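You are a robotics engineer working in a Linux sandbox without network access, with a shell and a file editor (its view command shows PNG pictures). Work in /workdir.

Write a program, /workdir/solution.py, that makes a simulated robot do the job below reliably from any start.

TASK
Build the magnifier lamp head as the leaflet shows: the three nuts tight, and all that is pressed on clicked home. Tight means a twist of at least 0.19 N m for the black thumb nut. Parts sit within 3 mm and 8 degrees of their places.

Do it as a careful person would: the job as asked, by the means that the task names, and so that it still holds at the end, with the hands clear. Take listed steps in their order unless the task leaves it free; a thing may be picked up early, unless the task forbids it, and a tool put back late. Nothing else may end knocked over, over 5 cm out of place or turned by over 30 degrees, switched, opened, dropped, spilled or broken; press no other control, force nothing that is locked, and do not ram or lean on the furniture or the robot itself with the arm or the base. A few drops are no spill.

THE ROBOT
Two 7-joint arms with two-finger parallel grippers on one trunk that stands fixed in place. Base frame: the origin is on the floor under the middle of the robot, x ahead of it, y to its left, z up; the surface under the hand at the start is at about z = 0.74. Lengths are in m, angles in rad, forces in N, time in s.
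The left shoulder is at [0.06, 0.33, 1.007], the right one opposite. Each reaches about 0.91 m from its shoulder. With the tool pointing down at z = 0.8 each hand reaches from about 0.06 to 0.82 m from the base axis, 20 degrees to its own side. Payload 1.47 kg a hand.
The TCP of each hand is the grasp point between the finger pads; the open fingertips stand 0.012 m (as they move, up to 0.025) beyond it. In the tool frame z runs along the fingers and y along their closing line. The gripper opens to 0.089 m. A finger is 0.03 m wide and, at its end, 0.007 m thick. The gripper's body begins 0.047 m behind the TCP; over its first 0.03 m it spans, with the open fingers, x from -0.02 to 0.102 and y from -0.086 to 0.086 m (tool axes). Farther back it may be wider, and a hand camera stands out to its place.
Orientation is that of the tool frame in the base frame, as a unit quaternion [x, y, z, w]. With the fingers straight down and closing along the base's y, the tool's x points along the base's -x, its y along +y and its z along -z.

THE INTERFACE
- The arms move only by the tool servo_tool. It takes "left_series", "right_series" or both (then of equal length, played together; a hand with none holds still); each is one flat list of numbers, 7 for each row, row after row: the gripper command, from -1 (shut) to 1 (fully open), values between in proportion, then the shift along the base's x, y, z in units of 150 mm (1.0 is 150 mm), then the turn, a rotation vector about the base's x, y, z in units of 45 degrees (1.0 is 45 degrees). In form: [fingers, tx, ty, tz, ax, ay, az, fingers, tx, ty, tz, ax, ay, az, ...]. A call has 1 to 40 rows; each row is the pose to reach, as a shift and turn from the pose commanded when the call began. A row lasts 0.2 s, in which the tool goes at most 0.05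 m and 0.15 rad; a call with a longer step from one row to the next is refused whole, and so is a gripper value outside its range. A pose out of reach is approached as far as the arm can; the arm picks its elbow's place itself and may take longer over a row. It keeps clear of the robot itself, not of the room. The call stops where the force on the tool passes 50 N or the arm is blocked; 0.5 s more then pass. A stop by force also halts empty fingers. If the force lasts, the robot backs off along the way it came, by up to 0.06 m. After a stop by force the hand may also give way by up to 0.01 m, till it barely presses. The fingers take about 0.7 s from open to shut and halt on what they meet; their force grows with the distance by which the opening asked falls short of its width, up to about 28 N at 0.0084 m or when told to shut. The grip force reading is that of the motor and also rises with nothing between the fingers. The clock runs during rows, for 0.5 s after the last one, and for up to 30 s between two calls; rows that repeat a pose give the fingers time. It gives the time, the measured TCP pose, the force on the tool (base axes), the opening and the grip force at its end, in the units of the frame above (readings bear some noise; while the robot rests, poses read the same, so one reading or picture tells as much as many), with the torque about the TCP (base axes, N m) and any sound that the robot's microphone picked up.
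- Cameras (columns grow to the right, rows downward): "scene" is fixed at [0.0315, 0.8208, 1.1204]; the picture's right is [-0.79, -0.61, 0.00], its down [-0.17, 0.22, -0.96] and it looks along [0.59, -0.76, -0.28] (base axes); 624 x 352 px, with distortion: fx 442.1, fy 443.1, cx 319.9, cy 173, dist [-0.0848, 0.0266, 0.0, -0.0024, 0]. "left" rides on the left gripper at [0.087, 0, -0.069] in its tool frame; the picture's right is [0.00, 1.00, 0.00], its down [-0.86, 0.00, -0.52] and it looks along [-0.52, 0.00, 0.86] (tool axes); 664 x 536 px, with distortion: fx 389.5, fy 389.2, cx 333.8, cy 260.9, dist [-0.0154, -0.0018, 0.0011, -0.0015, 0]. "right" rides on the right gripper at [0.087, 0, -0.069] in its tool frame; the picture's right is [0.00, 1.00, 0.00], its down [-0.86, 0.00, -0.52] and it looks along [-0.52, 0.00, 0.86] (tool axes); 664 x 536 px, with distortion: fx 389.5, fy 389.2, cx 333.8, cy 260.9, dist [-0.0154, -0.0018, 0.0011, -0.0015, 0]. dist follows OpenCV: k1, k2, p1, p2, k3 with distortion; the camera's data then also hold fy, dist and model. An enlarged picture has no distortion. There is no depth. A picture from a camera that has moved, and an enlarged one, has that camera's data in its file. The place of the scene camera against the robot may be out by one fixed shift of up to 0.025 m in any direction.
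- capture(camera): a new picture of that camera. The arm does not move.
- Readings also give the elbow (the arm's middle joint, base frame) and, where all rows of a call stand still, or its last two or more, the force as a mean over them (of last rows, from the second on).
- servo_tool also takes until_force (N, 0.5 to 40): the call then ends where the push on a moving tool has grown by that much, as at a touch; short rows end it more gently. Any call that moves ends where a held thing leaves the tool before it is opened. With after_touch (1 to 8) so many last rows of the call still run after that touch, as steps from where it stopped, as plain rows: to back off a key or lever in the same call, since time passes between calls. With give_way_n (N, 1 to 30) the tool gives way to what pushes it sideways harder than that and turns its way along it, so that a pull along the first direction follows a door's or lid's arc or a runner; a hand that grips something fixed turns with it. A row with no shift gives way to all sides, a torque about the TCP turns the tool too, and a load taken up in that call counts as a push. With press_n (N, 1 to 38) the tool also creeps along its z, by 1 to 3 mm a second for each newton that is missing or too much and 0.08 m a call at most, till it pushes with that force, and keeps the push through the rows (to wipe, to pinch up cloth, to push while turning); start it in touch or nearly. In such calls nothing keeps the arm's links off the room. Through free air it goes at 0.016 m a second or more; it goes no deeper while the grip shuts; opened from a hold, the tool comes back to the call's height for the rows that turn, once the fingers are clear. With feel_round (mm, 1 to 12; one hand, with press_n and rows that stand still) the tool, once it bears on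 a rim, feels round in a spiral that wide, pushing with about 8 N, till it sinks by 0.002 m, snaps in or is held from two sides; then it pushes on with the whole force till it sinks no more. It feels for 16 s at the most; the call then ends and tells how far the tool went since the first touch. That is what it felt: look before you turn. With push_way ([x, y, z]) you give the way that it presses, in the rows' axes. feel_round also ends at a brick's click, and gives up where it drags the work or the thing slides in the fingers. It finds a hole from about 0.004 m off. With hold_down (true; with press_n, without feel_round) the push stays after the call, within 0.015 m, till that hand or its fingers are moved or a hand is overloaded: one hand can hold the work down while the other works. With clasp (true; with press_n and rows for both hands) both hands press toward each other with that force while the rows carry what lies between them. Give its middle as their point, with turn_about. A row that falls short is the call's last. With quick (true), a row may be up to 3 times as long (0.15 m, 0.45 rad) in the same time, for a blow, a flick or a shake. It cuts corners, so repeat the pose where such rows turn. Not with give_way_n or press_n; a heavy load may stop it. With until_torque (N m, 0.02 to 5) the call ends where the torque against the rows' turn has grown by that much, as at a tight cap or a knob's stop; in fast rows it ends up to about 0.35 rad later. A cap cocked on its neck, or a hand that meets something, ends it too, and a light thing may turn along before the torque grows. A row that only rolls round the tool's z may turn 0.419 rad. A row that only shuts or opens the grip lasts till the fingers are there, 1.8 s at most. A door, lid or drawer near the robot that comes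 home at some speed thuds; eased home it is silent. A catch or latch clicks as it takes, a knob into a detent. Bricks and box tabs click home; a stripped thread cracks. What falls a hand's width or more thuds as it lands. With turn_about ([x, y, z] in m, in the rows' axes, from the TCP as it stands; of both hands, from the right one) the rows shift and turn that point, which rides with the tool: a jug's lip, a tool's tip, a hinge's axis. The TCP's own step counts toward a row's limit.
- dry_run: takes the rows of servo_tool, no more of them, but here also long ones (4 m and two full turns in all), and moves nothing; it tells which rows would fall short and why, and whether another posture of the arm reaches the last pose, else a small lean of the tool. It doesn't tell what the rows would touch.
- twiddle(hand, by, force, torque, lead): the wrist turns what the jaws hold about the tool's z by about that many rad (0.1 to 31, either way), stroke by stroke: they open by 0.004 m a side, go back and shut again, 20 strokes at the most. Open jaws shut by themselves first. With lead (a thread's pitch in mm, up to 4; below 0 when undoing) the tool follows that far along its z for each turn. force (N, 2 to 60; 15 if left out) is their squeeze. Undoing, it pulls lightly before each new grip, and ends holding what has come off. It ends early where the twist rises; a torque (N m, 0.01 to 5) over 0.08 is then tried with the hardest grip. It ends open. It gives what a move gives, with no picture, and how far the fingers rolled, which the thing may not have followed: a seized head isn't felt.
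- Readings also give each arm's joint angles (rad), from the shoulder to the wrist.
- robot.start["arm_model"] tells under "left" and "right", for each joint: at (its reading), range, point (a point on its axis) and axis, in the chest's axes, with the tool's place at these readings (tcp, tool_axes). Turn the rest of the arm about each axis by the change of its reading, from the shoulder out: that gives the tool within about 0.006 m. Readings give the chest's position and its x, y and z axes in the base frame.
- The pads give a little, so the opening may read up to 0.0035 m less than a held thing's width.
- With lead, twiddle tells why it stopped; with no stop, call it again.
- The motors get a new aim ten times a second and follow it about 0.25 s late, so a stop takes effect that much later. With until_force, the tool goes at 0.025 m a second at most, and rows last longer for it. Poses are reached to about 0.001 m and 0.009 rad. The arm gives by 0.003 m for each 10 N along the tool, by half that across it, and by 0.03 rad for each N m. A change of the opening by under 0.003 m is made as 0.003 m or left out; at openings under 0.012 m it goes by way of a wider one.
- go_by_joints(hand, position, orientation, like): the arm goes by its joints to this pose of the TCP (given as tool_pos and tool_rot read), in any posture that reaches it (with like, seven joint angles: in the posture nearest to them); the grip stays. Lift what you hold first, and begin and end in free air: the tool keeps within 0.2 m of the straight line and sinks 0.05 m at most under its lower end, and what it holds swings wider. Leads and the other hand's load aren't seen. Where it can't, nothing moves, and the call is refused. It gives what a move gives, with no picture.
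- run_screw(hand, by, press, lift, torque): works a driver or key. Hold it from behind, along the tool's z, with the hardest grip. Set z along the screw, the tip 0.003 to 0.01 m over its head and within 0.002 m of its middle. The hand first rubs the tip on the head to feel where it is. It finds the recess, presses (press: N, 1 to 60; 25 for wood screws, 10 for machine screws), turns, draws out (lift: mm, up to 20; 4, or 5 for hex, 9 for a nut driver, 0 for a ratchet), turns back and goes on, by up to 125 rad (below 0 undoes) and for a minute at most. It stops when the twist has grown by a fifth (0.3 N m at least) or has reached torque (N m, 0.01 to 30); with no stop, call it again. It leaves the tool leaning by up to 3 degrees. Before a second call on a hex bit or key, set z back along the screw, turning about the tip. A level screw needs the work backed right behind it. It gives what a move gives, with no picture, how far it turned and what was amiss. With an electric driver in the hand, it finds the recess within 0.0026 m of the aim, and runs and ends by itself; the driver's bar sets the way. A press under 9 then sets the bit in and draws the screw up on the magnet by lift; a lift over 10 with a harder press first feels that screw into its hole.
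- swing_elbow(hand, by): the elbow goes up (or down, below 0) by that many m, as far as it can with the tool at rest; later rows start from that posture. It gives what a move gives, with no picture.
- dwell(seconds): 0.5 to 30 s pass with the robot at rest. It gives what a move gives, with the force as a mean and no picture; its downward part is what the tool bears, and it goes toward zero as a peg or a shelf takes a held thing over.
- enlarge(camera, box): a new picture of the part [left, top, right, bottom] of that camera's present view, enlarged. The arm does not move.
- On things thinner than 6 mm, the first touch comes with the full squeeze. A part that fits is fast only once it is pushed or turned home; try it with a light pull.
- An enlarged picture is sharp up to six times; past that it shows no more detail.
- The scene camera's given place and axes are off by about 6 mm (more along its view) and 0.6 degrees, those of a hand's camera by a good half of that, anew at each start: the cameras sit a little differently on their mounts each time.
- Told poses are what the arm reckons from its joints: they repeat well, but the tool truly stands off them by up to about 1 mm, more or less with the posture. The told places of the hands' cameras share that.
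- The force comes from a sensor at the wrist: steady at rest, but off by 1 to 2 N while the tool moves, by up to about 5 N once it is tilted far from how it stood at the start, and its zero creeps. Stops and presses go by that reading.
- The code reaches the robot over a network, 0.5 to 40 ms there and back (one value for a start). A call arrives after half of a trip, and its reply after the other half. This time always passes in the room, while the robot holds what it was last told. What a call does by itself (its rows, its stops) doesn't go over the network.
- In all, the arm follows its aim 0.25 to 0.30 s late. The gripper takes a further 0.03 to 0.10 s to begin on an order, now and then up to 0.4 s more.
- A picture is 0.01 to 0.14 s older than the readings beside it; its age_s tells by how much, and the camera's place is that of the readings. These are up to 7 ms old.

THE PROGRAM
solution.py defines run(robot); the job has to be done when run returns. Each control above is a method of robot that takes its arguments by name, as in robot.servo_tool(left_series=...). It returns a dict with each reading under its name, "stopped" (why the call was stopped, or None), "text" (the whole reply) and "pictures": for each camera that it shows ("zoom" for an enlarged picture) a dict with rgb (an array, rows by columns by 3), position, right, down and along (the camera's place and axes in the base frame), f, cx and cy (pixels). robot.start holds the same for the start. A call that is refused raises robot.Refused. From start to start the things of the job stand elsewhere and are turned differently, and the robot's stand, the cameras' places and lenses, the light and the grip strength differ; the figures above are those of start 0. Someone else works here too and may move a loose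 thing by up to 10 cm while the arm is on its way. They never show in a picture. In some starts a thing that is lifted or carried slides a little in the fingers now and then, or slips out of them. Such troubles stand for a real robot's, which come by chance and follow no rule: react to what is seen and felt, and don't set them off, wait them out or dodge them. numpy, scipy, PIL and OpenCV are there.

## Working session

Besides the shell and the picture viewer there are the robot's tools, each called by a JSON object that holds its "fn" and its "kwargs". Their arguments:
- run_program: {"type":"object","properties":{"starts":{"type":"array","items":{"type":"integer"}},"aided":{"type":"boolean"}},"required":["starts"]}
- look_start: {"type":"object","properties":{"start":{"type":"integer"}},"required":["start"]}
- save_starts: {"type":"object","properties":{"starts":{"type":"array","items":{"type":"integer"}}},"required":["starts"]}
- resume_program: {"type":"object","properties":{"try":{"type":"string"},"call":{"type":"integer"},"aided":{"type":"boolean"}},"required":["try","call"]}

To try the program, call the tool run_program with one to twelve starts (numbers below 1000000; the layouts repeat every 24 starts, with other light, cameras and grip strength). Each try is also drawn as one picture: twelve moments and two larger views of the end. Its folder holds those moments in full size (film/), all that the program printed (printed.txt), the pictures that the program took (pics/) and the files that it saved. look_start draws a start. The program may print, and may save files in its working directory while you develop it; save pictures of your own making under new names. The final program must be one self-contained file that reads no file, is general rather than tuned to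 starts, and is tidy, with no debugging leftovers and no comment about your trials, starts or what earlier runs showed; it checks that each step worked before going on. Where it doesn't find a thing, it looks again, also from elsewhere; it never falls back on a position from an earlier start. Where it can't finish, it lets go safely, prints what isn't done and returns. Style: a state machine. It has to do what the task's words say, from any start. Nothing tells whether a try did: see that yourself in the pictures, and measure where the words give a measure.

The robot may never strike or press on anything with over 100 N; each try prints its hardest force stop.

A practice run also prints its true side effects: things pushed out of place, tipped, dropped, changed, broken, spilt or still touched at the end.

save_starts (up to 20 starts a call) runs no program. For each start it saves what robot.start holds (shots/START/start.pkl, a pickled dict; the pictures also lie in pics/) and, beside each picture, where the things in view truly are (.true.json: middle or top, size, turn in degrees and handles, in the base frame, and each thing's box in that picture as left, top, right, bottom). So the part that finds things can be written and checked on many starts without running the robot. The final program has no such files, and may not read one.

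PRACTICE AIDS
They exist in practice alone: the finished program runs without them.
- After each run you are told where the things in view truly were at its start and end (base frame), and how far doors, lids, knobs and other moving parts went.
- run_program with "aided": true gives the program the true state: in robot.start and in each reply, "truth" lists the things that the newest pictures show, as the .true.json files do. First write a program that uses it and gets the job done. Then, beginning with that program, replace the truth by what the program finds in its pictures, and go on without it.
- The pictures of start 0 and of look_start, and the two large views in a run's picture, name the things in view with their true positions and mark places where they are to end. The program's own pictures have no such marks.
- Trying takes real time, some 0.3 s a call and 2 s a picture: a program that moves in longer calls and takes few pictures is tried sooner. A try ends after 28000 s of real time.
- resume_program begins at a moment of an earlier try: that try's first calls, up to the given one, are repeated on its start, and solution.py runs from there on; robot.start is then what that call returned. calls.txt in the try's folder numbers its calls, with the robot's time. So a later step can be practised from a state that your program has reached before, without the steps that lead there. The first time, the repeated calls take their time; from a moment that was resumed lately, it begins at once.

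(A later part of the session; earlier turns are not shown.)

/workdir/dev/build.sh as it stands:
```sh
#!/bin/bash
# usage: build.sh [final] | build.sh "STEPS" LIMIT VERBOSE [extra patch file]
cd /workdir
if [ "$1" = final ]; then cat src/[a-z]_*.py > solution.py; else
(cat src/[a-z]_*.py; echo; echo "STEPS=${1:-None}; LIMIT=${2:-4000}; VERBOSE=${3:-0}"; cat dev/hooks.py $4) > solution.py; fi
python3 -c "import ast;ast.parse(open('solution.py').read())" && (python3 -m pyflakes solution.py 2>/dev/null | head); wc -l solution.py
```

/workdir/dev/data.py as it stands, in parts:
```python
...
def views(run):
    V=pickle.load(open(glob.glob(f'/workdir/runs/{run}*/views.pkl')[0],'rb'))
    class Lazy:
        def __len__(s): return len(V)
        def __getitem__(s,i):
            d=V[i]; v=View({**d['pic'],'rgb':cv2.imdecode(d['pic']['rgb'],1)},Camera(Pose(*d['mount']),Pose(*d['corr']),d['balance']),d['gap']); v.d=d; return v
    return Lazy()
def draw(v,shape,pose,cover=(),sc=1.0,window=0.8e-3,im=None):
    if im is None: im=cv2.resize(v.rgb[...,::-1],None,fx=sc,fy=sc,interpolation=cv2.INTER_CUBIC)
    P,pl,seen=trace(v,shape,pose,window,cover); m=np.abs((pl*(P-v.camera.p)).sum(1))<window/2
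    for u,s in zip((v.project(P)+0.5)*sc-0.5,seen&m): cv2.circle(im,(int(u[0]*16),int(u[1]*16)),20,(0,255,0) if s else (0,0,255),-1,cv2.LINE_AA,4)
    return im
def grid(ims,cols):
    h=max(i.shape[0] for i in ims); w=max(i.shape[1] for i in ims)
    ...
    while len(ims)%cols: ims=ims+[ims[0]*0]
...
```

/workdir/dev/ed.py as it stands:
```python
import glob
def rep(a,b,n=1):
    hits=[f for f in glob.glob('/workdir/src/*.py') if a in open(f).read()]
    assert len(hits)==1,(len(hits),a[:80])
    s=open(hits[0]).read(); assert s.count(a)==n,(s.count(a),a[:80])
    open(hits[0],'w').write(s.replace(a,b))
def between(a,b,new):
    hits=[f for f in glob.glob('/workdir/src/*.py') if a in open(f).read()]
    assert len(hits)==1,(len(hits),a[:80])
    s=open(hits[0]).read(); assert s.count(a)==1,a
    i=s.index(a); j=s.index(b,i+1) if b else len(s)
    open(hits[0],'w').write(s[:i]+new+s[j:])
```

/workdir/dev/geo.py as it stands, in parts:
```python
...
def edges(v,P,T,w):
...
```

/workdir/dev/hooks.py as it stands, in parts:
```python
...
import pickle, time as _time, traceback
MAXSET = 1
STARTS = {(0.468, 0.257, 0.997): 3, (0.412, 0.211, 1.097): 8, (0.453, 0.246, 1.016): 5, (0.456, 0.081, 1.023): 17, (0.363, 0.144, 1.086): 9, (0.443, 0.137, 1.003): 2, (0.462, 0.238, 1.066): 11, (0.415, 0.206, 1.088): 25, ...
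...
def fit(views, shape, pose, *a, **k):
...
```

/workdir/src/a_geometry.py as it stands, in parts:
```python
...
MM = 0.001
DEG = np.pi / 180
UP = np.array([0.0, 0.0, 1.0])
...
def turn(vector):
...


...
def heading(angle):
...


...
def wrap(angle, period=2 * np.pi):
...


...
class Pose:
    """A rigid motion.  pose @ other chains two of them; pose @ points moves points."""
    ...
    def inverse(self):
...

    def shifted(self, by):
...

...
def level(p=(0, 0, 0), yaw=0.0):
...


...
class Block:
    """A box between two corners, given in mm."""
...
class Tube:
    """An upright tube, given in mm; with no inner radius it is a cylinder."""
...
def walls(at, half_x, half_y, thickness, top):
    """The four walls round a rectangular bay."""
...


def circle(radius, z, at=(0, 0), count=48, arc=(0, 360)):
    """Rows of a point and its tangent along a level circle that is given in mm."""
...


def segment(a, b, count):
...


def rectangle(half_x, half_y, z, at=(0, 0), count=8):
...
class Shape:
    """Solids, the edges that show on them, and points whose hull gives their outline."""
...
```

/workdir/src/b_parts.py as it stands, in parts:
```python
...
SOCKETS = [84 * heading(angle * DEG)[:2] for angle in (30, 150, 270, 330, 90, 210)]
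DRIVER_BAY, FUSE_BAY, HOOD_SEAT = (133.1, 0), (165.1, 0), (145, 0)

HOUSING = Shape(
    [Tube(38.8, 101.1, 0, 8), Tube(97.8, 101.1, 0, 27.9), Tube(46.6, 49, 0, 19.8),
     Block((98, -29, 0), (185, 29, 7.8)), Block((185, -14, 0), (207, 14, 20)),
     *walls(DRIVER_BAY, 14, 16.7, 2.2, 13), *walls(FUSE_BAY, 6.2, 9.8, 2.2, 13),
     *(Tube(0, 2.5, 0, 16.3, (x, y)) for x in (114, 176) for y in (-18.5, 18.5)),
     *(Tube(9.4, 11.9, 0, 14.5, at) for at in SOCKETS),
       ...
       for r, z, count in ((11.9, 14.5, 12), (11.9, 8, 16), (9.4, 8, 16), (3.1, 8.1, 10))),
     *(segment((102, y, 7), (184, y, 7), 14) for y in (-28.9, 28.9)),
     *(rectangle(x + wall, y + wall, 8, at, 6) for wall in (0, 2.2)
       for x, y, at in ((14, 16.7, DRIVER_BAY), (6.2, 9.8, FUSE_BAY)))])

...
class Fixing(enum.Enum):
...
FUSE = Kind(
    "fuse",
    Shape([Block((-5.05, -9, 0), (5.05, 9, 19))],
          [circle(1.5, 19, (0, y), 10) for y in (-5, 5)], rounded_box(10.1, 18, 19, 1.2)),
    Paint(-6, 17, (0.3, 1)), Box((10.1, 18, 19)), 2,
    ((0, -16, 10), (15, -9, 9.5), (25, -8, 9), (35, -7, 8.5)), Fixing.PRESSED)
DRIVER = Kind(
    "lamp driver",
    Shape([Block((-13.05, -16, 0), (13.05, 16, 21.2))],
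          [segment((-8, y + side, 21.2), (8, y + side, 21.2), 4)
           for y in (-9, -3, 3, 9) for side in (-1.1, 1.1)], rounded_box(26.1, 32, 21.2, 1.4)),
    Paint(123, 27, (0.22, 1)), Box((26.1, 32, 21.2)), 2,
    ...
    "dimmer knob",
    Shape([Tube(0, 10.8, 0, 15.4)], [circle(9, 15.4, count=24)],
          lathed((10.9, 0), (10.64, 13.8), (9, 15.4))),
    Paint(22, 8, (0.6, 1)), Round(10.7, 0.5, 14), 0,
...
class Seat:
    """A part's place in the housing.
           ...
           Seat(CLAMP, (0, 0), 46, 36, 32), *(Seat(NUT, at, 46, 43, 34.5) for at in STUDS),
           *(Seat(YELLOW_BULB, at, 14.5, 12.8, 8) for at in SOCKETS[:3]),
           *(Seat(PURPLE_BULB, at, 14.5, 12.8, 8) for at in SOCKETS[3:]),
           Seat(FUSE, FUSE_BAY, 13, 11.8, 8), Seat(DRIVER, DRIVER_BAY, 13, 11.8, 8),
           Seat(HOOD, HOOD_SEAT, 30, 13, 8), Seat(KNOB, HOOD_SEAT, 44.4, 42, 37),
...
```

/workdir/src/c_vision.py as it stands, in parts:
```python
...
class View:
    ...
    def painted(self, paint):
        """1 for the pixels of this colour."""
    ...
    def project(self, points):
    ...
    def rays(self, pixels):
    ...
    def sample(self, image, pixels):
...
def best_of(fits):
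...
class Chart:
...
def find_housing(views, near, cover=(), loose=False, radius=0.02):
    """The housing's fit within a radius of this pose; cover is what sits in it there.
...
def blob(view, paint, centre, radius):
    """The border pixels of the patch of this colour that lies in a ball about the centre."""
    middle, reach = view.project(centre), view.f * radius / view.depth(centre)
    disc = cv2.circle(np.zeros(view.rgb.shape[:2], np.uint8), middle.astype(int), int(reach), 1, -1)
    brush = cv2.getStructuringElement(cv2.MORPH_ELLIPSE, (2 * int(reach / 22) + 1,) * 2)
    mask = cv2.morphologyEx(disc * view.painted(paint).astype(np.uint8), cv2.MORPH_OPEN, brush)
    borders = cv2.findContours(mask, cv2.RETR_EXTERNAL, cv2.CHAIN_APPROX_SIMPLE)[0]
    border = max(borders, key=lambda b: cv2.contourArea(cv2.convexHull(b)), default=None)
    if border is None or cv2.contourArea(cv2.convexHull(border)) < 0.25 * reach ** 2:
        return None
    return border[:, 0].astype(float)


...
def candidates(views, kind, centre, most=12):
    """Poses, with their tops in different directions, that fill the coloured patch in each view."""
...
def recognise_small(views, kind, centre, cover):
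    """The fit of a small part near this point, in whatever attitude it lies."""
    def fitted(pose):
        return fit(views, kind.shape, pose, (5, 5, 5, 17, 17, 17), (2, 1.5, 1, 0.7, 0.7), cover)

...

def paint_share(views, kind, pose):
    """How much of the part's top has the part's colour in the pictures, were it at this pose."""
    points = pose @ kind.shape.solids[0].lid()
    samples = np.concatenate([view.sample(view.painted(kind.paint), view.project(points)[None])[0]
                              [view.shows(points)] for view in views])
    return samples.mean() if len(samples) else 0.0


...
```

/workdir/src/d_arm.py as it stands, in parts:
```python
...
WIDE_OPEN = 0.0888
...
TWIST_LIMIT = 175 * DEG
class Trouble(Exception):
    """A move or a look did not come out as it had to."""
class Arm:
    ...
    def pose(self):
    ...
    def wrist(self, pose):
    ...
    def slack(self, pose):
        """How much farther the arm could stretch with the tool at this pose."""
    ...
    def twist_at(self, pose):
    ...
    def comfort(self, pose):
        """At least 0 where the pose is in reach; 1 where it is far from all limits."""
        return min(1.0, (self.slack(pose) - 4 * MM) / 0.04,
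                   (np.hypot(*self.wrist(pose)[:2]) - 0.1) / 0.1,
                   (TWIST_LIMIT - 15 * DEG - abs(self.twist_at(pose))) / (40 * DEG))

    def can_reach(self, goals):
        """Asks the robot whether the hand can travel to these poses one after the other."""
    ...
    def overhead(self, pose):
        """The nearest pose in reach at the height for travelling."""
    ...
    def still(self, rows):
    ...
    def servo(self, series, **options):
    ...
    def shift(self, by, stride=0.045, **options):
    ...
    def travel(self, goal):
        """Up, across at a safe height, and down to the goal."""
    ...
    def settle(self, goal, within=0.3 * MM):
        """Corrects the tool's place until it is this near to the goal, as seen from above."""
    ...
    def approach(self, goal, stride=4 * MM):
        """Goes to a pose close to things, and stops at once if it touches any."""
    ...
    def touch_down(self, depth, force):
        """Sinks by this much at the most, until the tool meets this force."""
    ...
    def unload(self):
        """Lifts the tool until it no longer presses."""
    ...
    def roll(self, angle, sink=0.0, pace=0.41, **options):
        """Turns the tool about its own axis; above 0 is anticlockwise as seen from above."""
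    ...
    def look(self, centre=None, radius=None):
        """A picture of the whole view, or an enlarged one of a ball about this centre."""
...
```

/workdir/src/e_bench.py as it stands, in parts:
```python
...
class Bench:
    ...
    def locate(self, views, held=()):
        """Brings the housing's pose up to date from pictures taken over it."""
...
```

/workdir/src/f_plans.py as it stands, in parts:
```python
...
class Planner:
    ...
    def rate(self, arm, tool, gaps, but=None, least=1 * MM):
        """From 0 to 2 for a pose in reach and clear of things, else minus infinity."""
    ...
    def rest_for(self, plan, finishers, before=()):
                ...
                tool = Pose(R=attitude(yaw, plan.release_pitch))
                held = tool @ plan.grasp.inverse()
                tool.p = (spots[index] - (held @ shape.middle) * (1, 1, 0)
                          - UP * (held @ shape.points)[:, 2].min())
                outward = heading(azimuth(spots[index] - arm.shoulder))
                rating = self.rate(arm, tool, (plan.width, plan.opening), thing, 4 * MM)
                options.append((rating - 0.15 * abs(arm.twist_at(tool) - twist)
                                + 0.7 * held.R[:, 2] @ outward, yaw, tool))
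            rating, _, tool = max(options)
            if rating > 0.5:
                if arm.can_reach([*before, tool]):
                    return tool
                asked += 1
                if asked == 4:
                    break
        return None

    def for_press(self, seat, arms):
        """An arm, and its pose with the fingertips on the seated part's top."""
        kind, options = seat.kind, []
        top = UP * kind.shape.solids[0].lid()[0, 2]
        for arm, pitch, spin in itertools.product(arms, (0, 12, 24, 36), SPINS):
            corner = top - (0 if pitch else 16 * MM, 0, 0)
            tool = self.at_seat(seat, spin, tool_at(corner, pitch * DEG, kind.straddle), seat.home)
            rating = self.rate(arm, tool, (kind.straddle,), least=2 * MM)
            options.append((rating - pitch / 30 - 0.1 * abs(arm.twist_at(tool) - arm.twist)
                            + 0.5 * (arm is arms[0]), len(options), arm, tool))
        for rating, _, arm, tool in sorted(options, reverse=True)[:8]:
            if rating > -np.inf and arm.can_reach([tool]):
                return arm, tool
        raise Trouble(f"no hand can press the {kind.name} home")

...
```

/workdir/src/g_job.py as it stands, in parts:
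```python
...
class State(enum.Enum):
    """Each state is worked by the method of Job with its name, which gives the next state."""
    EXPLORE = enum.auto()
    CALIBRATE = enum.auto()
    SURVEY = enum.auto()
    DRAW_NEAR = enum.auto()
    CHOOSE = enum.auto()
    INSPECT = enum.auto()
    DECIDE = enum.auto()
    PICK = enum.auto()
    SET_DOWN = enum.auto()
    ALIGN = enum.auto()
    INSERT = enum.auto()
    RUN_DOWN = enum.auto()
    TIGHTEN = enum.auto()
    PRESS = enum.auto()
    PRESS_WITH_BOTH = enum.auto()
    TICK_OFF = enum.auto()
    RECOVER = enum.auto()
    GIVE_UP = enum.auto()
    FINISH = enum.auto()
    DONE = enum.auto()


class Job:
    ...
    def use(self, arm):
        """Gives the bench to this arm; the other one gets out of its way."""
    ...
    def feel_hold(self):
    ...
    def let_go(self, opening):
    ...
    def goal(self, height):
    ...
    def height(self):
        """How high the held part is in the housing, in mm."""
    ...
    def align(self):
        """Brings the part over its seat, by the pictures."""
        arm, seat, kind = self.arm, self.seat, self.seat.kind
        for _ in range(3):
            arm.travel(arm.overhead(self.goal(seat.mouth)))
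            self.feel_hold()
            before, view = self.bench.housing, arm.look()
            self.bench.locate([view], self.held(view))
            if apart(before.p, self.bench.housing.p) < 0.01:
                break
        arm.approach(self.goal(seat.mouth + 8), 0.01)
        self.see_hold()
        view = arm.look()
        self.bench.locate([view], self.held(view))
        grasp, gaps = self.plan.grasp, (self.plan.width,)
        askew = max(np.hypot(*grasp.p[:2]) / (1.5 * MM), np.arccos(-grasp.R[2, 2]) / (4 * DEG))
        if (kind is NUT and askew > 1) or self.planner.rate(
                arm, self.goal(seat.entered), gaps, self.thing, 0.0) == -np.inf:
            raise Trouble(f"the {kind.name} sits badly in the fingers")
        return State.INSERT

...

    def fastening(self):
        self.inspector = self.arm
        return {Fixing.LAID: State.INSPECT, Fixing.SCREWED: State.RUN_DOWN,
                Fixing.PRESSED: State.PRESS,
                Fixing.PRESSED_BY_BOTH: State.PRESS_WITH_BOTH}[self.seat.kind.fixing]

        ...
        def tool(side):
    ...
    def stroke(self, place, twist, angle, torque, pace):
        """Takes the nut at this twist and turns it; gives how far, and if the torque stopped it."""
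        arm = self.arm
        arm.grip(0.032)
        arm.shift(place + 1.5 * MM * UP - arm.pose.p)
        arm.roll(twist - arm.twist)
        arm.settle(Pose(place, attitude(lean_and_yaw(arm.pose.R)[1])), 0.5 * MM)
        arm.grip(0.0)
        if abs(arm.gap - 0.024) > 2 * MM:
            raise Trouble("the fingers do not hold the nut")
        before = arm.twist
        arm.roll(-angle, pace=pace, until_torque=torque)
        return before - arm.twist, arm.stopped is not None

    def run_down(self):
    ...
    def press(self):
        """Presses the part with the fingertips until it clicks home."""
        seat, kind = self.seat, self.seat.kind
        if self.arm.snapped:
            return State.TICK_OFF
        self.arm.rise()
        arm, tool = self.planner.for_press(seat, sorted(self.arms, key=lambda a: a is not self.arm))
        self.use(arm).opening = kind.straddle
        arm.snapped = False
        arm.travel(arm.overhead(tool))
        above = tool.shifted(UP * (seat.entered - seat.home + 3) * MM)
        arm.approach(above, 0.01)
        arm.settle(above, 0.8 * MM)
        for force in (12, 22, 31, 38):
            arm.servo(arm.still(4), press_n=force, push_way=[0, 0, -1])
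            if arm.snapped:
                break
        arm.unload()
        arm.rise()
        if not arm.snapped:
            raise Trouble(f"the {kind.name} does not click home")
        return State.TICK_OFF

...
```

View /tmp/a.png

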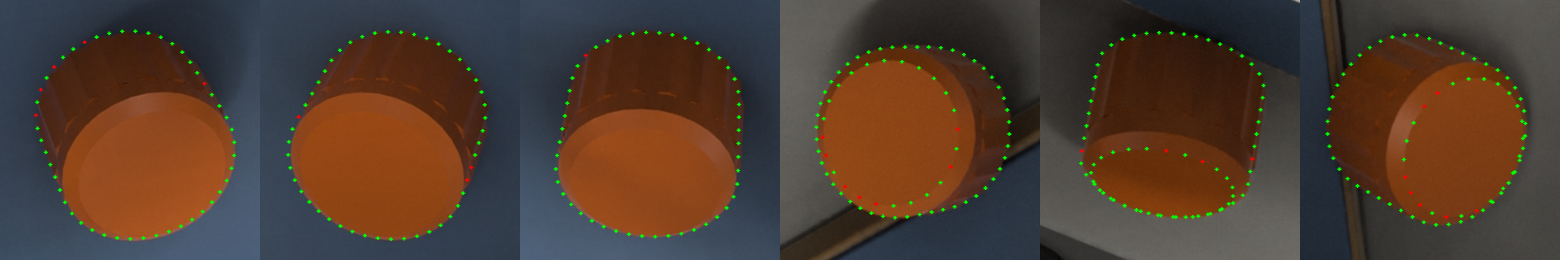

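```bash
cd /workdir; cat > /tmp/e.py <<'E'
exec(open('/workdir/dev/ed.py').read())
rep('''    Shape([Tube(0, 10.8, 0, 15.4)], [circle(9, 15.4, count=24)],
''','''    Shape([Tube(0, 10.64, 0, 13.8), Tube(0, 9, 0, 15.4)],
          [circle(9, 15.4, count=12), circle(10.64, 13.8, count=24), circle(2.6, 0, count=16)],
''')
rep('''    mask = cv2.morphologyEx(disc * view.painted(paint).astype(np.uint8), cv2.MORPH_OPEN, brush)
''','''    mask = cv2.morphologyEx(disc * view.painted(paint).astype(np.uint8), cv2.MORPH_CLOSE, brush)
    mask = cv2.morphologyEx(mask, cv2.MORPH_OPEN, brush)
''')
between('''    def fitted(pose):
        return fit(views, kind.shape, pose, (5, 5, 5, 17, 17, 17)''','''def paint_share''','''    def fitted(pose, windows=(2, 1.5, 1, 0.7, 0.7)):
        return fit(views, kind.shape, pose, (5, 5, 5, 17, 17, 17), windows, cover)

    fits = sorted(map(fitted, candidates(views, kind, centre)), key=lambda result: -result.merit)
    turns = [turn((angle * DEG, 0, 0)) for angle in (0, 180, *[90, -90] * bool(kind.symmetry))]
    pivots = [kind.shape.middle + UP * rise * MM for rise in (0, 2)]
    return best_of(fitted(result.pose @ Pose(pivot - R @ pivot, R), (3, 2, 1.5, 1, 0.7, 0.7))
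                   for result, R, pivot in itertools.product(fits[:2], turns, pivots))


''')
E
python3 /tmp/e.py; export OMP_NUM_THREADS=1; python3 dev/trec.py 019 018; grep -n "lid()" src/*.py
```

```text
110 mean time 0.36 shares [78. 84. 94.]
src/c_vision.py:377:    points = pose @ kind.shape.solids[0].lid()
src/f_plans.py:212:        top = UP * kind.shape.solids[0].lid()[0, 2]
```

```bash
cd /workdir; cat > /tmp/t.py <<'E'
exec(open('/workdir/dev/data.py').read())
V=views('019_start4'); H=level((0.606,0.107,0.75),0.2*DEG)
ims=[]
for n in (52,53,54):
    v=V[n]
    for z in (8,13):
        x,y=np.meshgrid(np.arange(110,190,0.15),np.arange(-26,26,0.15)); P=H@(np.stack([x,y,np.full_like(x,z)],-1)*MM)
        im=v.sample(v.rgb,v.project(P))[...,::-1].copy(); im=cv2.convertScaleAbs(im,alpha=1.4)
        for hx,hy,at in ((14,16.7,DRIVER_BAY),(6.2,9.8,FUSE_BAY)):
            for w in (0,2.2):
                for p in rectangle(hx+w,hy+w,0,at,8)[:,:2]/MM: cv2.circle(im,(int((p[0]-110)/0.15),int((p[1]+26)/0.15)),1,(0,255,0),-1)
        ims.append(im)
cv2.imwrite('/tmp/a.png',grid(ims[::2]+ims[1::2],3))
E
python3 /tmp/t.py; grep -A3 " 287.4 INSPECT" runs/019_start4/log.txt | cut -c1-200
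```

```text
  287.4 INSPECT fuse #216 l tw 2/-0 elbow 1.25
  312.2   recognise fuse [52, 53, 54] None was [771.4 107.8 767.8] TRUE [573. -75. 759.] T0 y118.0 0.1s
  312.2 CHOOSE fuse #226 l tw -107/-115 elbow 1.12
  312.2 INSPECT fuse #226 l tw -107/-115 elbow 1.12
```

View /tmp/a.png

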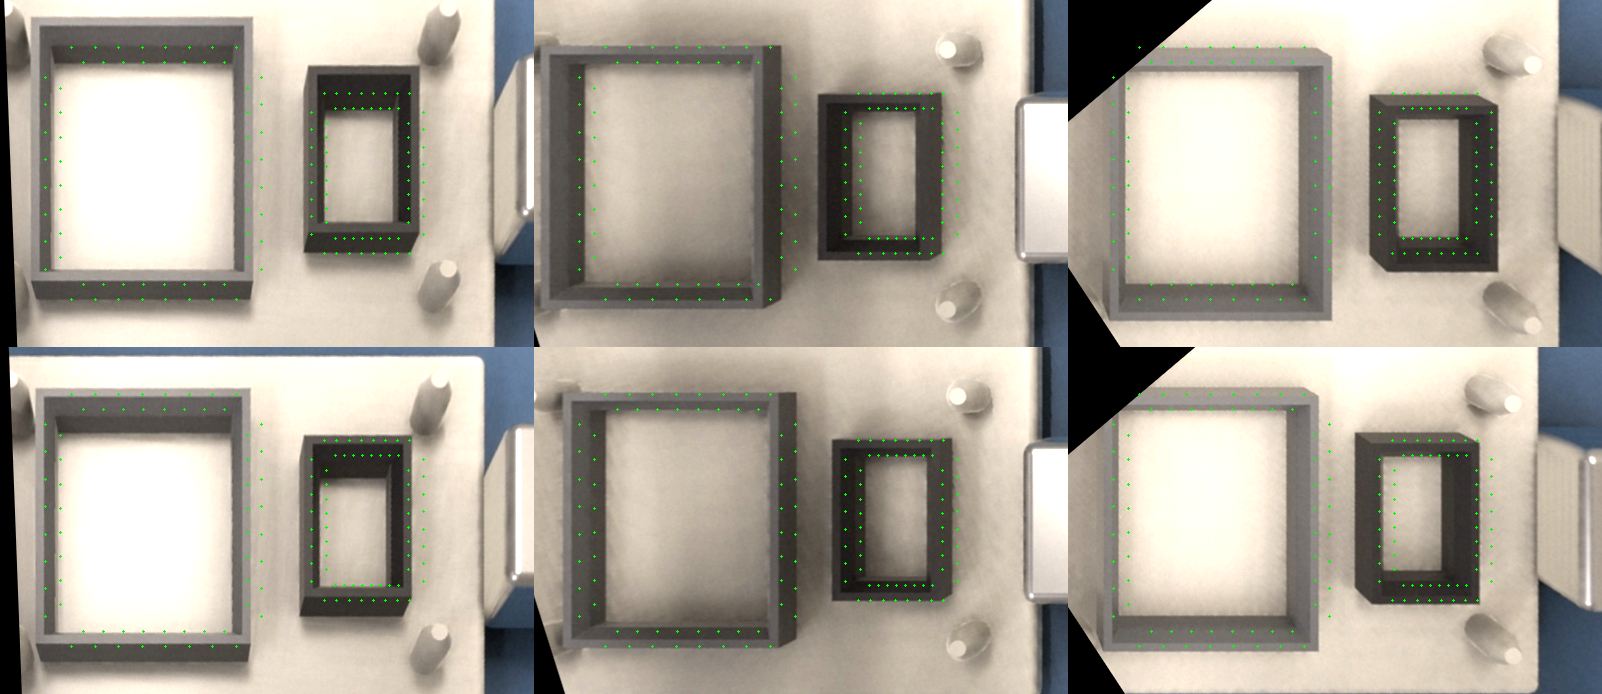

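```bash
cd /workdir; cat > /tmp/t.py <<'E'
exec(open('/workdir/dev/data.py').read())
DISC=Shape(HOUSING.solids,[HOUSING.edges[np.hypot(HOUSING.edges[:,0],HOUSING.edges[:,1])<0.1015]])
items=[]
for run,y in (('017',0.058),('019_start4',0.107),('019_start0',0.058)):
    V=views(run); H=level((0.606,y,0.75))
    for n in range(4,18):
        v=V[n]
        if v.d['state']!='CALIBRATE': continue
        r=find_housing([v],H,loose=True)
        if not r: continue
        r=fit([v],DISC,r.pose,(10,10,10,1,1,3),(1.5,1,0.8,0.8))
        if r.share>0.85: items.append((v,r.pose))
print(len(items))
G=[]
for v,p in items:
    g=cv2.GaussianBlur(np.sqrt(v.rgb.astype(np.float32).mean(2)+4),(0,0),0.6); G.append(np.minimum(np.hypot(cv2.Sobel(g,cv2.CV_32F,1,0),cv2.Sobel(g,cv2.CV_32F,0,1)),8))
def resp(f,us,zs,ts):
    M=0;N=0
    U,Z,T=np.meshgrid(us,zs,ts); P=np.stack(f(U,Z,T),-1)*MM
    for (v,p),g in zip(items,G):
        u=v.project(p@P).reshape(len(zs),-1,2); ok=v.sample(v.unobstructed,u); M=M+(v.sample(g,u)*ok).reshape(U.shape).sum(2); N=N+ok.reshape(U.shape).sum(2)
    return M/np.maximum(N,1)
zs=np.arange(4,22,0.1); ims=[]
def show(name,f,us,ts):
    M=resp(f,us,zs,ts); D=cv2.dilate(M.astype(np.float32),np.ones((11,7)))
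    print(name,' '.join(f'({us[j]:.1f},{zs[i]:.1f}:{M[i,j]:.1f})' for i,j in sorted(sorted(zip(*np.nonzero(M.astype(np.float32)==D)),key=lambda t:-M[t])[:14],key=lambda t:t[1])))
    im=cv2.resize(cv2.applyColorMap((M/M.max()*255).astype(np.uint8)[::-1],cv2.COLORMAP_JET),None,fx=1.8,fy=1.2)
    for u in us[::50]: cv2.putText(im,f'{u:.0f}',(int((u-us[0])*18),210),0,0.4,(255,255,255))
    for z in (8,12,16,20): cv2.putText(im,f'{z}',(0,int((22-z)*12)+4),0,0.4,(255,255,255))
    ims.append(im)
show('x',lambda U,Z,T:(U,T,Z),np.arange(110,190,0.1),np.linspace(-6,6,7))
show('y driver',lambda U,Z,T:(T,U,Z),np.arange(-35,35,0.1),np.linspace(123,141,7))
show('y fuse',lambda U,Z,T:(T,U,Z),np.arange(-35,35,0.1),np.linspace(161,167,5))
cv2.imwrite('/tmp/a.png',grid(ims,1))
E
python3 /tmp/t.py
```

```text
29
x (115.0,7.9:7.4) (117.7,11.3:7.7) (144.3,8.1:8.0) (151.7,19.0:7.6) (154.5,8.7:8.0) (155.0,8.0:8.0) (157.3,12.4:7.9) (168.0,8.6:8.0) (168.1,8.4:8.0) (168.1,8.5:8.0) (168.2,8.3:8.0) (170.4,14.1:7.9) (182.6,8.3:7.4) (186.2,15.8:7.3)
y driver (-29.3,6.3:8.0) (-19.7,10.2:6.8) (-19.0,13.4:5.8) (-17.9,15.3:6.6) (-17.6,4.5:6.4) (-15.7,9.4:6.9) (15.8,9.3:6.8) (16.8,6.7:6.9) (17.8,15.6:6.4) (18.1,4.4:6.3) (19.0,13.4:6.6) (20.1,11.2:6.3) (28.9,7.1:8.0) (29.4,6.1:8.0)
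y fuse (-29.1,6.5:8.0) (-12.6,10.3:8.0) (-11.4,4.9:6.7) (-11.3,15.5:7.8) (-10.7,21.6:5.6) (-8.9,9.5:7.9) (-8.9,21.8:5.7) (-7.5,13.1:5.6) (8.9,9.6:7.9) (11.1,4.6:6.9) (11.2,15.9:6.8) (12.7,10.5:7.7) (13.3,5.3:5.7) (28.9,7.1:8.0)
```

View /tmp/a.png

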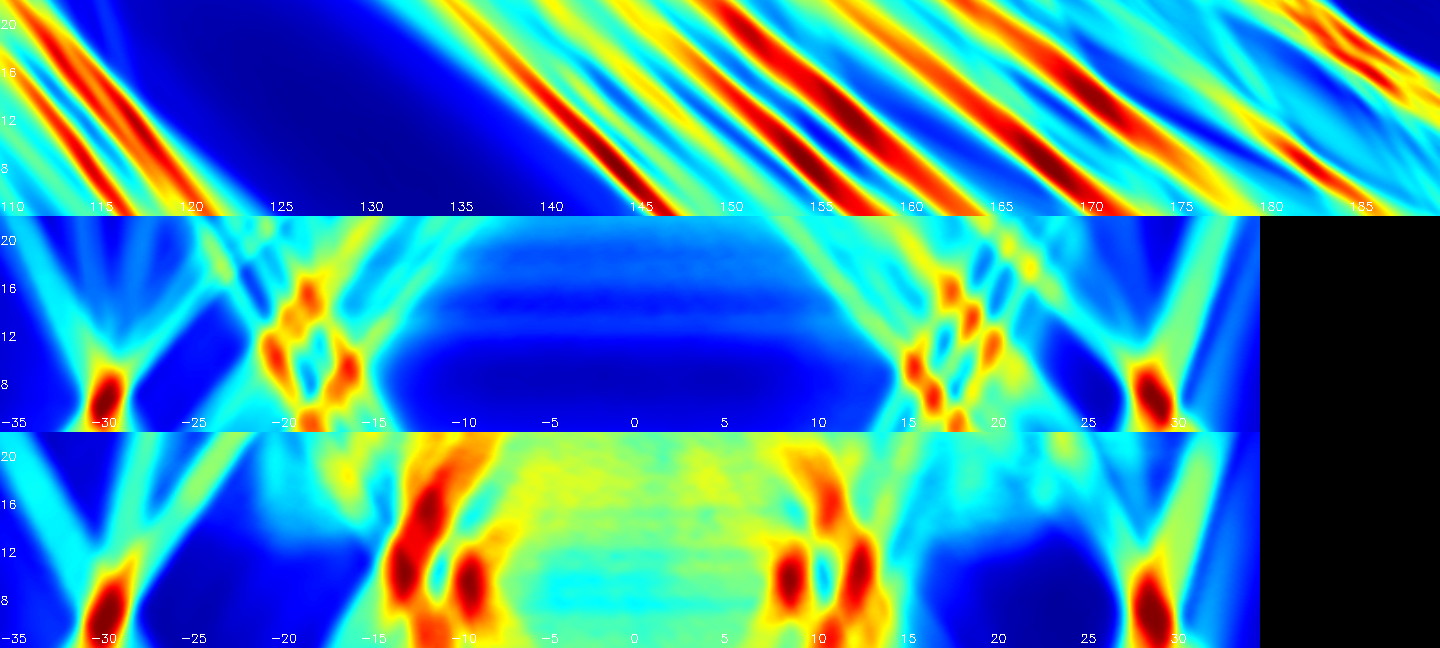

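```bash
cd /workdir; cat > /tmp/e.py <<'E'
exec(open('/workdir/dev/ed.py').read())
rep("(133.1, 0), (165.1, 0), (145, 0)","(132, 0), (164, 0), (145, 0)")
rep("*walls(DRIVER_BAY, 14, 16.7, 2.2, 13), *walls(FUSE_BAY, 6.2, 9.8, 2.2, 13),","*walls(DRIVER_BAY, 13.5, 16.5, 2.4, 14), *walls(FUSE_BAY, 5.4, 9.4, 2.4, 14),")
rep('''     *(rectangle(x + wall, y + wall, 8, at, 6) for wall in (0, 2.2)
       for x, y, at in ((14, 16.7, DRIVER_BAY), (6.2, 9.8, FUSE_BAY)))])''','''     *(rectangle(x + wall, y + wall, z, at, 6) for wall, z in ((0, 8), (2.4, 8), (2.4, 14))
       for x, y, at in ((13.5, 16.5, DRIVER_BAY), (5.4, 9.4, FUSE_BAY)))])''')
rep("Seat(FUSE, FUSE_BAY, 13, 11.8, 8), Seat(DRIVER, DRIVER_BAY, 13, 11.8, 8),","Seat(FUSE, FUSE_BAY, 14, 11.5, 8), Seat(DRIVER, DRIVER_BAY, 14, 11.5, 8),")
rep("at, 14.5, 12.8, 8)","at, 14.3, 11.5, 8)",2)
rep("Shape([Tube(0, 10.64, 0, 13.8), Tube(0, 9, 0, 15.4)],","Shape([Tube(0, 9, 0, 15.4), Tube(0, 10.64, 0, 13.8)],")
# planner
rep('''            rating, _, tool = max(options)
            if rating > 0.5:
                if arm.can_reach([*before, tool]):
                    return tool
                asked += 1
                if asked == 4:
                    break
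        return None
''','''            for rating, _, tool in sorted(options, reverse=True)[:9:4]:
                if rating > 0.5:
                    if arm.can_reach([*before, tool]):
                        return tool
                    asked += 1
            if asked > 8:
                break
        return None
''')
rep('''        return min(1.0, (self.slack(pose) - 4 * MM) / 0.04,
                   (np.hypot(*self.wrist(pose)[:2]) - 0.1) / 0.1,
                   (TWIST_LIMIT - 15 * DEG - abs(self.twist_at(pose))) / (40 * DEG))''','''        return min(1.0, (self.slack(pose) - 4 * MM) / 0.04,
                   (np.hypot(*self.wrist(pose)[:2]) - 0.1) / 0.1,
                   (TWIST_LIMIT - 15 * DEG - abs(self.twist_at(pose))) / (70 * DEG))''')
rep("def for_press(self, seat, arms):","def for_press(self, thing, seat, arms):")
rep("rating = self.rate(arm, tool, (kind.straddle,), least=2 * MM)","rating = self.rate(arm, tool, (kind.straddle,), thing, 2 * MM)")
rep('''        arm, tool = self.planner.for_press(seat, sorted(self.arms, key=lambda a: a is not self.arm))
        self.use(arm).opening = kind.straddle
        arm.snapped = False
        arm.travel(arm.overhead(tool))
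        above = tool.shifted(UP * (seat.entered - seat.home + 3) * MM)
        arm.approach(above, 0.01)
        arm.settle(above, 0.8 * MM)
''','''        arm, tool = self.planner.for_press(self.thing, seat, [self.arm, self.arm.partner])
        self.use(arm).opening = WIDE_OPEN
        arm.travel(arm.overhead(tool))
        before = self.bench.housing
        self.bench.locate([arm.look()], [(kind.shape, before @ seat.pose())])
        above = (self.bench.housing @ before.inverse() @ tool).shifted(
            UP * (seat.entered - seat.home + 3) * MM)
        arm.opening, arm.snapped = kind.straddle, False
        arm.approach(above, 0.01)
        arm.settle(above, 0.6 * MM)
''')
between('''        grasp, gaps = self.plan.grasp, (self.plan.width,)
''','''    def fastening(self):''','''        goal = self.goal(seat.entered)
        if self.planner.rate(arm, goal, (self.plan.width,), self.thing, 0.0) == -np.inf:
            raise Trouble(f"the {kind.name} sits badly in the fingers")
        return State.INSERT

    def insert(self):
        """Lowers the part; where it meets the seat's rim, it feels for the way in."""
        arm, seat, kind = self.arm, self.seat, self.seat.kind
        sturdy = kind.fixing is Fixing.PRESSED
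        offsets = [0 * UP] + [radius * MM * heading((angle + 30 * radius) * DEG) for radius
                              in (1.1, 2.2) for angle in (0, 180, 60, 240, 120, 300) if not sturdy]
        start = seat.mouth + 2.5
        for offset in offsets:
            arm.approach(self.goal(start).shifted(offset), 2 * MM)
            arm.settle(self.goal(start).shifted(offset))
            self.lower()
            if sturdy and self.height() > seat.entered:
                arm.servo(arm.still(1), press_n=9, feel_round=3, push_way=[0, 0, -1])
                arm.unload()
                self.lower()
            if self.height() < seat.entered:
                self.let_go(self.plan.width + kind.letting_go)
                return self.fastening()
            start = self.height() + 2
            arm.shift(2 * MM * UP)
        raise Trouble(f"the {kind.name} does not go in")

    def lower(self):
        """Lowers the held part into its seat for as long as a light push takes it farther."""
        for _ in range(3):
            before = self.height()
            self.arm.touch_down((before - self.seat.home + 2) * MM, 3)
            self.feel_hold()
            if self.height() < self.seat.entered or self.height() > before - 0.5:
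                return

''')
rep('''        before = arm.twist
        arm.roll(-angle, pace=pace, until_torque=torque)
        return before - arm.twist, arm.stopped is not None
''','''        twist, yaw = arm.twist, arm.pose.yaw
        arm.roll(-angle, pace=pace, until_torque=torque)
        turned = twist - arm.twist
        return turned + wrap(yaw - arm.pose.yaw - turned), arm.stopped is not None
''')
rep('''raise Trouble("the fingers do not hold the nut")''','''raise Trouble(f"the fingers shut to {arm.gap / MM:.1f} mm instead of holding the nut")''')
E
python3 /tmp/e.py; cat > /tmp/t.py <<'E'
exec(open('/workdir/dev/data.py').read())
V=views('019_start4'); H=level((0.606,0.107,0.75),0.2*DEG)
for ns in ((52,53,54),(65,),(67,),(51,)):
    r=fit([V[n] for n in ns],HOUSING,H,(5,5,1.5,.2,.2,5),(3,2,1.5,1,.8,.8)); print(ns,r.pose.p*1e3,r.pose.yaw/DEG,r.matched,r.visible)
r=fit([V[n] for n in (52,53,54)],HOUSING,H,(5,5,1.5,.2,.2,5),(3,2,1.5,1,.8,.8))
cv2.imwrite('/tmp/a.png',grid([draw(V[n],HOUSING,r.pose,sc=0.75,window=0.6e-3) for n in (52,53,54)],3))
E
python3 /tmp/t.py; sed -i 's/^MAXSET = 1/MAXSET = 1/; s/ex\[:110\].replace(.the force on the tool changed by as much as was asked; the commanded pos.,.TOUCH.)\[:90\]/ex.replace("the force on the tool changed by as much as was asked; the commanded pos","TOUCH")[:(60 if "TOUCH" in ex or "changed by" in ex else 150)]/' dev/hooks.py; dev/build.sh "{2:[6,7,8,9,10,11],4:[12,13,14,15,16]}" 2500 0
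```

```text
(52, 53, 54) [605.2 107.  750.2] 0.16347255746278277 308 339
(65,) [605.7 107.2 750.4] 0.21136470622676323 69 79
(67,) [605.9 107.1 750.5] 0.14079108204108934 27 50
(51,) [606.3 107.3 750.3] 0.1905243387999442 448 477
2272 solution.py
```

View /tmp/a.png

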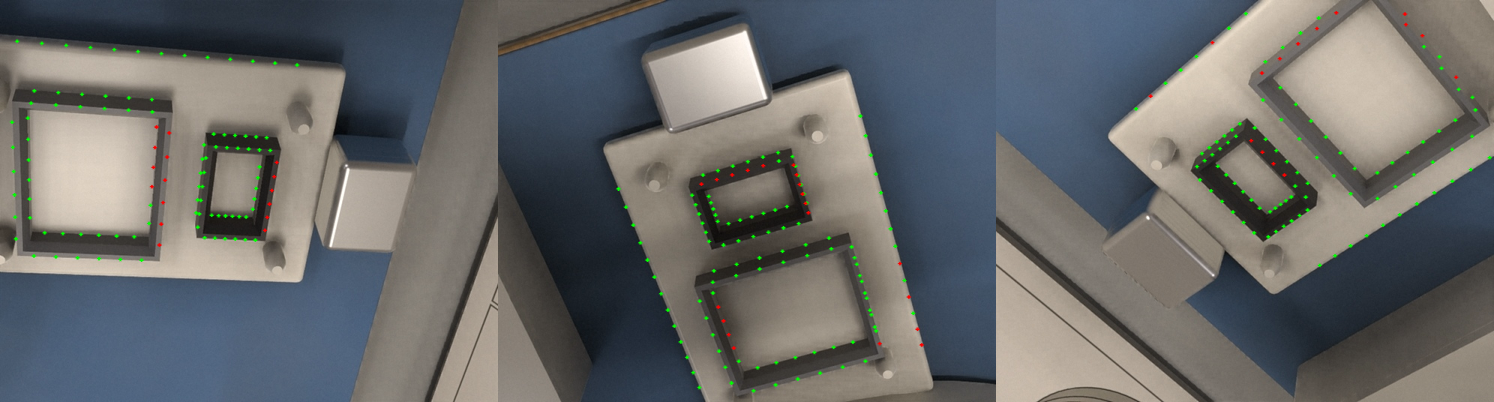

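```bash
cd /workdir; cat > /tmp/t.py <<'E'
exec(open('/workdir/dev/data.py').read())
V=views('019_start4'); H=level((0.606,0.107,0.75),0.17*DEG)
def tri(obs):
    A=0;b=0
    for v,u in obs:
        d=v.rays(np.array(u,float)/0.75); d/=np.linalg.norm(d); M=np.eye(3)-np.outer(d,d); A=A+M; b=b+M@v.camera.p
    return H.inverse()@np.linalg.solve(A,b)*1e3
a,b,c=V[52],V[53],V[54]
print(tri([(a,(303,127)),(b,(817-498,135)),(c,(1275-996,268))]),tri([(a,(277,261)),(b,(658-498,183)),(c,(1163-996,161))]))
V=views('017'); H=level((0.6067,0.0577,0.75),0.1*DEG); ims=[]
for n in (38,39,40):
    v=V[n]
    x,y=np.meshgrid(np.arange(105,190,0.16),np.arange(-32,32,0.16)); P=H@(np.stack([x,y,np.full_like(x,17)],-1)*MM)
    im=v.sample(v.rgb,v.project(P))[...,::-1].copy(); im=cv2.convertScaleAbs(im,alpha=1.4)
    for p in ((114,19),(114,-19),(176,19),(176,-19),(132,0),(164,0)): cv2.drawMarker(im,(int((p[0]-105)/0.16),int((p[1]+32)/0.16)),(0,0,255),0,12)
    ims.append(im)
cv2.imwrite('/tmp/a.png',grid(ims,3))
E
python3 /tmp/t.py
```

```text
[174.    4.8  13.8] [173.6  -4.   25.1]
```

View /tmp/a.png

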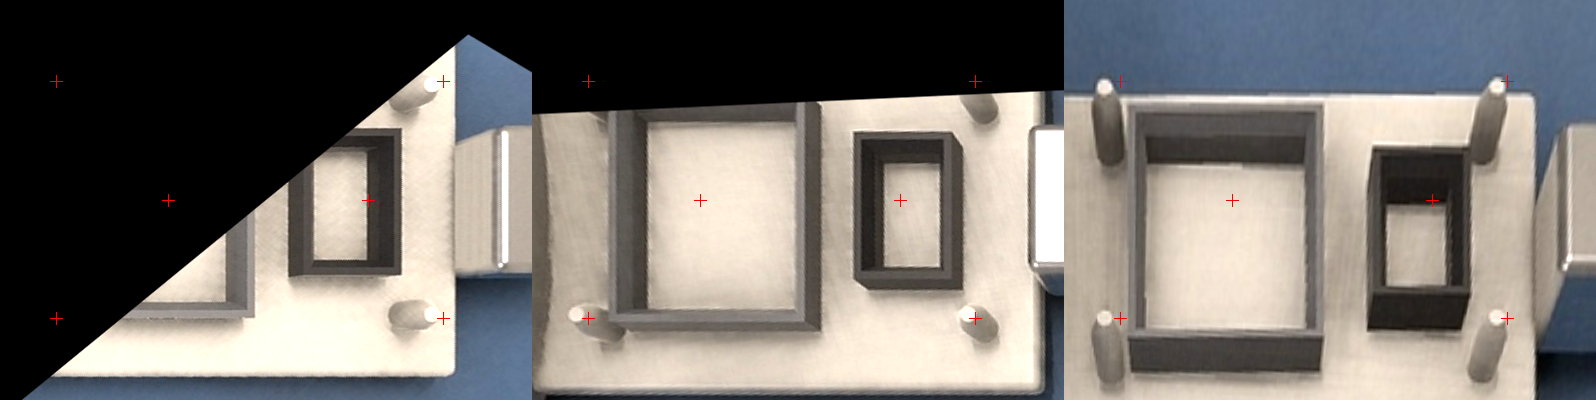

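```bash
cd /workdir; cat > /tmp/e.py <<'E'
exec(open('/workdir/dev/ed.py').read())
rep("(132, 0), (164, 0), (145, 0)","(131.3, 0), (163.2, 0), (143.4, 0)")
rep("Tube(0, 2.5, 0, 16.3, (x, y)) for x in (114, 176) for y in (-18.5, 18.5)","Tube(0, 2.3, 0, 17, (x, y)) for x in (112.1, 174.7) for y in (-18.4, 18.4)")
rep("Block((98, -29, 0), (185, 29, 7.8)), Block((185, -14, 0), (207, 14, 20))","Block((98, -29, 0), (183, 29, 7.8)), Block((183, -14, 0), (207, 14, 20))")
rep("segment((102, y, 7), (184, y, 7), 14)","segment((102, y, 7), (183, y, 7), 14)")
E
python3 /tmp/e.py; dev/build.sh "{2:[6,7,8,9,10,11],4:[12,13,14,15,16]}" 2500 0
```

```text
2272 solution.py
```

{"fn": "run_program", "kwargs": {"starts": [0,2,4], "aided": true}}

```text
start 0: the program ran to its end; ended at 635 s after 512 calls; force stops 0; side effects: none; picture: runs/020_start0/film.png
truly, at the start (base frame, m): cushion ring middle [0.712, -0.314, 0.754], turned -44.0 degrees; magnifier lens middle [0.526, -0.309, 0.757], turned 35.0 degrees; clamp ring middle [0.741, -0.133, 0.756], turned -90.0 degrees; black thumb nut middle [0.473, 0.191, 0.752], turned 92.0 degrees; black thumb nut middle [0.467, -0.019, 0.747], turned 45.0 degrees; black thumb nut middle [0.567, -0.191, 0.757], turned -98.0 degrees; yellow bulb unit middle [0.539, 0.197, 0.759], turned -90.0 degrees; yellow bulb unit middle [0.626, 0.469, 0.749], turned -40.0 degrees; yellow bulb unit middle [0.502, 0.287, 0.759], turned 111.0 degrees; purple bulb unit middle [0.489, 0.345, 0.759], turned -44.0 degrees; purple bulb unit middle [0.509, 0.425, 0.759], turned 92.0 degrees; purple bulb unit middle [0.552, 0.475, 0.749], turned -154.0 degrees; lamp driver middle [0.612, -0.116, 0.76], turned 119.0 degrees;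 red plug-in fuse middle [0.669, -0.23, 0.755], turned -161.0 degrees; neck hood middle [0.769, 0.137, 0.768], turned -90.0 degrees; dimmer knob middle [0.769, -0.021, 0.758], turned -90.0 degrees
truly, at the end (base frame, m): magnifier lens middle [0.604, 0.058, 0.774], turned 66.0 degrees; clamp ring middle [0.615, 0.057, 0.788], turned -90.0 degrees; black thumb nut middle [0.671, 0.308, 0.757], turned -34.0 degrees; black thumb nut middle [0.664, 0.057, 0.792], turned -143.0 degrees; black thumb nut middle [0.567, -0.191, 0.757], turned -98.0 degrees; yellow bulb unit middle [0.539, 0.197, 0.759], turned -90.0 degrees; yellow bulb unit middle [0.626, 0.469, 0.749], turned -40.0 degrees; yellow bulb unit middle [0.502, 0.287, 0.759], turned 111.0 degrees; purple bulb unit middle [0.489, 0.345, 0.759], turned -44.0 degrees; purple bulb unit middle [0.509, 0.425, 0.759], turned 92.0 degrees; purple bulb unit middle [0.552, 0.475, 0.749], turned -154.0 degrees; lamp driver middle [0.612, -0.116, 0.76], turned 119.0 degrees; red plug-in fuse middle [0.669, -0.23, 0.755], turned -161.0 degrees; neck hood middle [0.769, 0.137, 0.768], turned -90.0 degrees; dimmer knob middle [0.769, -0.021, 0.758], turned -90.0 degrees; diffuser ring middle [0.68, 0.312, 0.759], turned 175.0 degrees
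INSPECT: the left hand did not get where it was sent
SURVEY: the left hand did not get where it was sent
open 13 slack 1
time 634.8 calls 512 views 84

start 2: the program ran to its end; ended at 337 s after 244 calls; force stops 0; side effects: none; picture: runs/020_start2/film.png
truly, at the start (base frame, m): cushion ring middle [0.746, -0.273, 0.754], turned -90.0 degrees; magnifier lens middle [0.601, -0.279, 0.757], turned 58.0 degrees; clamp ring middle [0.741, -0.133, 0.756], turned -90.0 degrees; black thumb nut middle [0.471, -0.248, 0.752], turned -90.0 degrees; black thumb nut middle [0.531, -0.143, 0.757], turned -90.0 degrees; black thumb nut middle [0.502, -0.185, 0.757], turned -54.0 degrees; yellow bulb unit middle [0.567, 0.191, 0.759], turned -72.0 degrees; yellow bulb unit middle [0.495, 0.474, 0.749], turned 31.0 degrees; yellow bulb unit middle [0.468, 0.436, 0.749], turned 89.0 degrees; purple bulb unit middle [0.466, 0.089, 0.749], turned 167.0 degrees; purple bulb unit middle [0.537, 0.467, 0.749], turned 92.0 degrees; purple bulb unit middle [0.521, 0.388, 0.759], turned 19.0 degrees; lamp driver middle [0.828, -0.268, 0.756], turned 121.0 degrees; red plug-in fuse middle [0.498, -0.301, 0.755], turned 154.0 degrees; neck hood middle [0.769, 0.137, 0.768], turned -90.0 degrees; dimmer knob middle [0.769, -0.021, 0.758], turned -90.0 degrees
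truly, at the end (base frame, m): cushion ring middle [0.746, -0.273, 0.754], turned -90.0 degrees; magnifier lens middle [0.601, -0.279, 0.757], turned 58.0 degrees; clamp ring middle [0.741, -0.133, 0.756], turned -90.0 degrees; black thumb nut middle [0.471, -0.248, 0.752], turned -90.0 degrees; black thumb nut middle [0.531, -0.143, 0.757], turned -90.0 degrees; black thumb nut middle [0.502, -0.185, 0.757], turned -54.0 degrees; yellow bulb unit middle [0.567, 0.191, 0.759], turned -72.0 degrees; yellow bulb unit middle [0.512, 0.499, 0.749], turned 28.0 degrees; yellow bulb unit middle [0.508, 0.307, 0.759], turned -27.0 degrees; purple bulb unit middle [0.466, 0.089, 0.749], turned 167.0 degrees; purple bulb unit middle [0.537, 0.467, 0.749], turned 92.0 degrees; purple bulb unit middle [0.521, 0.388, 0.759], turned 19.0 degrees; lamp driver middle [0.828, -0.268, 0.756], turned 121.0 degrees; red plug-in fuse middle [0.498, -0.301, 0.755], turned 154.0 degrees; neck hood middle [0.769, 0.137, 0.768], turned -90.0 degrees; dimmer knob middle [0.769, -0.021, 0.758], turned -90.0 degrees
INSPECT: the left hand did not get where it was sent
INSPECT: the yellow bulb unit is not where it was
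open 6 slack 0
time 337.1 calls 244 views 56

start 4: the program ran to its end; ended at 367 s after 263 calls; force stops 1, the hardest at 74 N; side effects: none; picture: runs/020_start4/film.png
truly, at the start (base frame, m): cushion ring middle [0.74, -0.235, 0.754], turned 90.0 degrees; magnifier lens middle [0.621, -0.223, 0.757], turned -90.0 degrees; clamp ring middle [0.741, -0.083, 0.756], turned -90.0 degrees; black thumb nut middle [0.561, -0.04, 0.757], turned -86.0 degrees; black thumb nut middle [0.569, -0.305, 0.749], turned 17.0 degrees; black thumb nut middle [0.606, -0.126, 0.757], turned -21.0 degrees; yellow bulb unit middle [0.539, 0.247, 0.759], turned -90.0 degrees; yellow bulb unit middle [0.647, 0.504, 0.759], turned -136.0 degrees; yellow bulb unit middle [0.488, 0.237, 0.759], turned 155.0 degrees; purple bulb unit middle [0.473, 0.334, 0.749], turned 47.0 degrees; purple bulb unit middle [0.496, 0.463, 0.759], turned -162.0 degrees; purple bulb unit middle [0.489, 0.375, 0.759], turned -97.0 degrees; lamp driver middle [0.466, -0.096, 0.75], turned 80.0 degrees; red plug-in fuse middle [0.537, -0.099, 0.755], turned -1.0 degrees; neck hood middle [0.769, 0.187, 0.768], turned -90.0 degrees; dimmer knob middle [0.474, 0.099, 0.752], turned -12.0 degrees
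truly, at the end (base frame, m): cushion ring middle [0.74, -0.235, 0.754], turned 90.0 degrees; magnifier lens middle [0.621, -0.223, 0.757], turned -90.0 degrees; clamp ring middle [0.741, -0.083, 0.756], turned -90.0 degrees; black thumb nut middle [0.561, -0.04, 0.757], turned -86.0 degrees; black thumb nut middle [0.569, -0.305, 0.749], turned 17.0 degrees; black thumb nut middle [0.606, -0.126, 0.757], turned -21.0 degrees; yellow bulb unit middle [0.539, 0.247, 0.759], turned -90.0 degrees; yellow bulb unit middle [0.647, 0.504, 0.759], turned -136.0 degrees; yellow bulb unit middle [0.488, 0.237, 0.759], turned 155.0 degrees; purple bulb unit middle [0.473, 0.334, 0.749], turned 47.0 degrees; purple bulb unit middle [0.496, 0.463, 0.759], turned -162.0 degrees; purple bulb unit middle [0.489, 0.375, 0.759], turned -97.0 degrees; lamp driver middle [0.466, -0.096, 0.75], turned 80.0 degrees; red plug-in fuse middle [0.764, 0.108, 0.767], turned -90.0 degrees; neck hood middle [0.769, 0.187, 0.768], turned -90.0 degrees; dimmer knob middle [0.475, 0.099, 0.752], turned -13.0 degrees
PRESS: the fuse does not click home
DECIDE: no hand can take the fuse
open 5 slack 0
time 366.9 calls 263 views 59
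```

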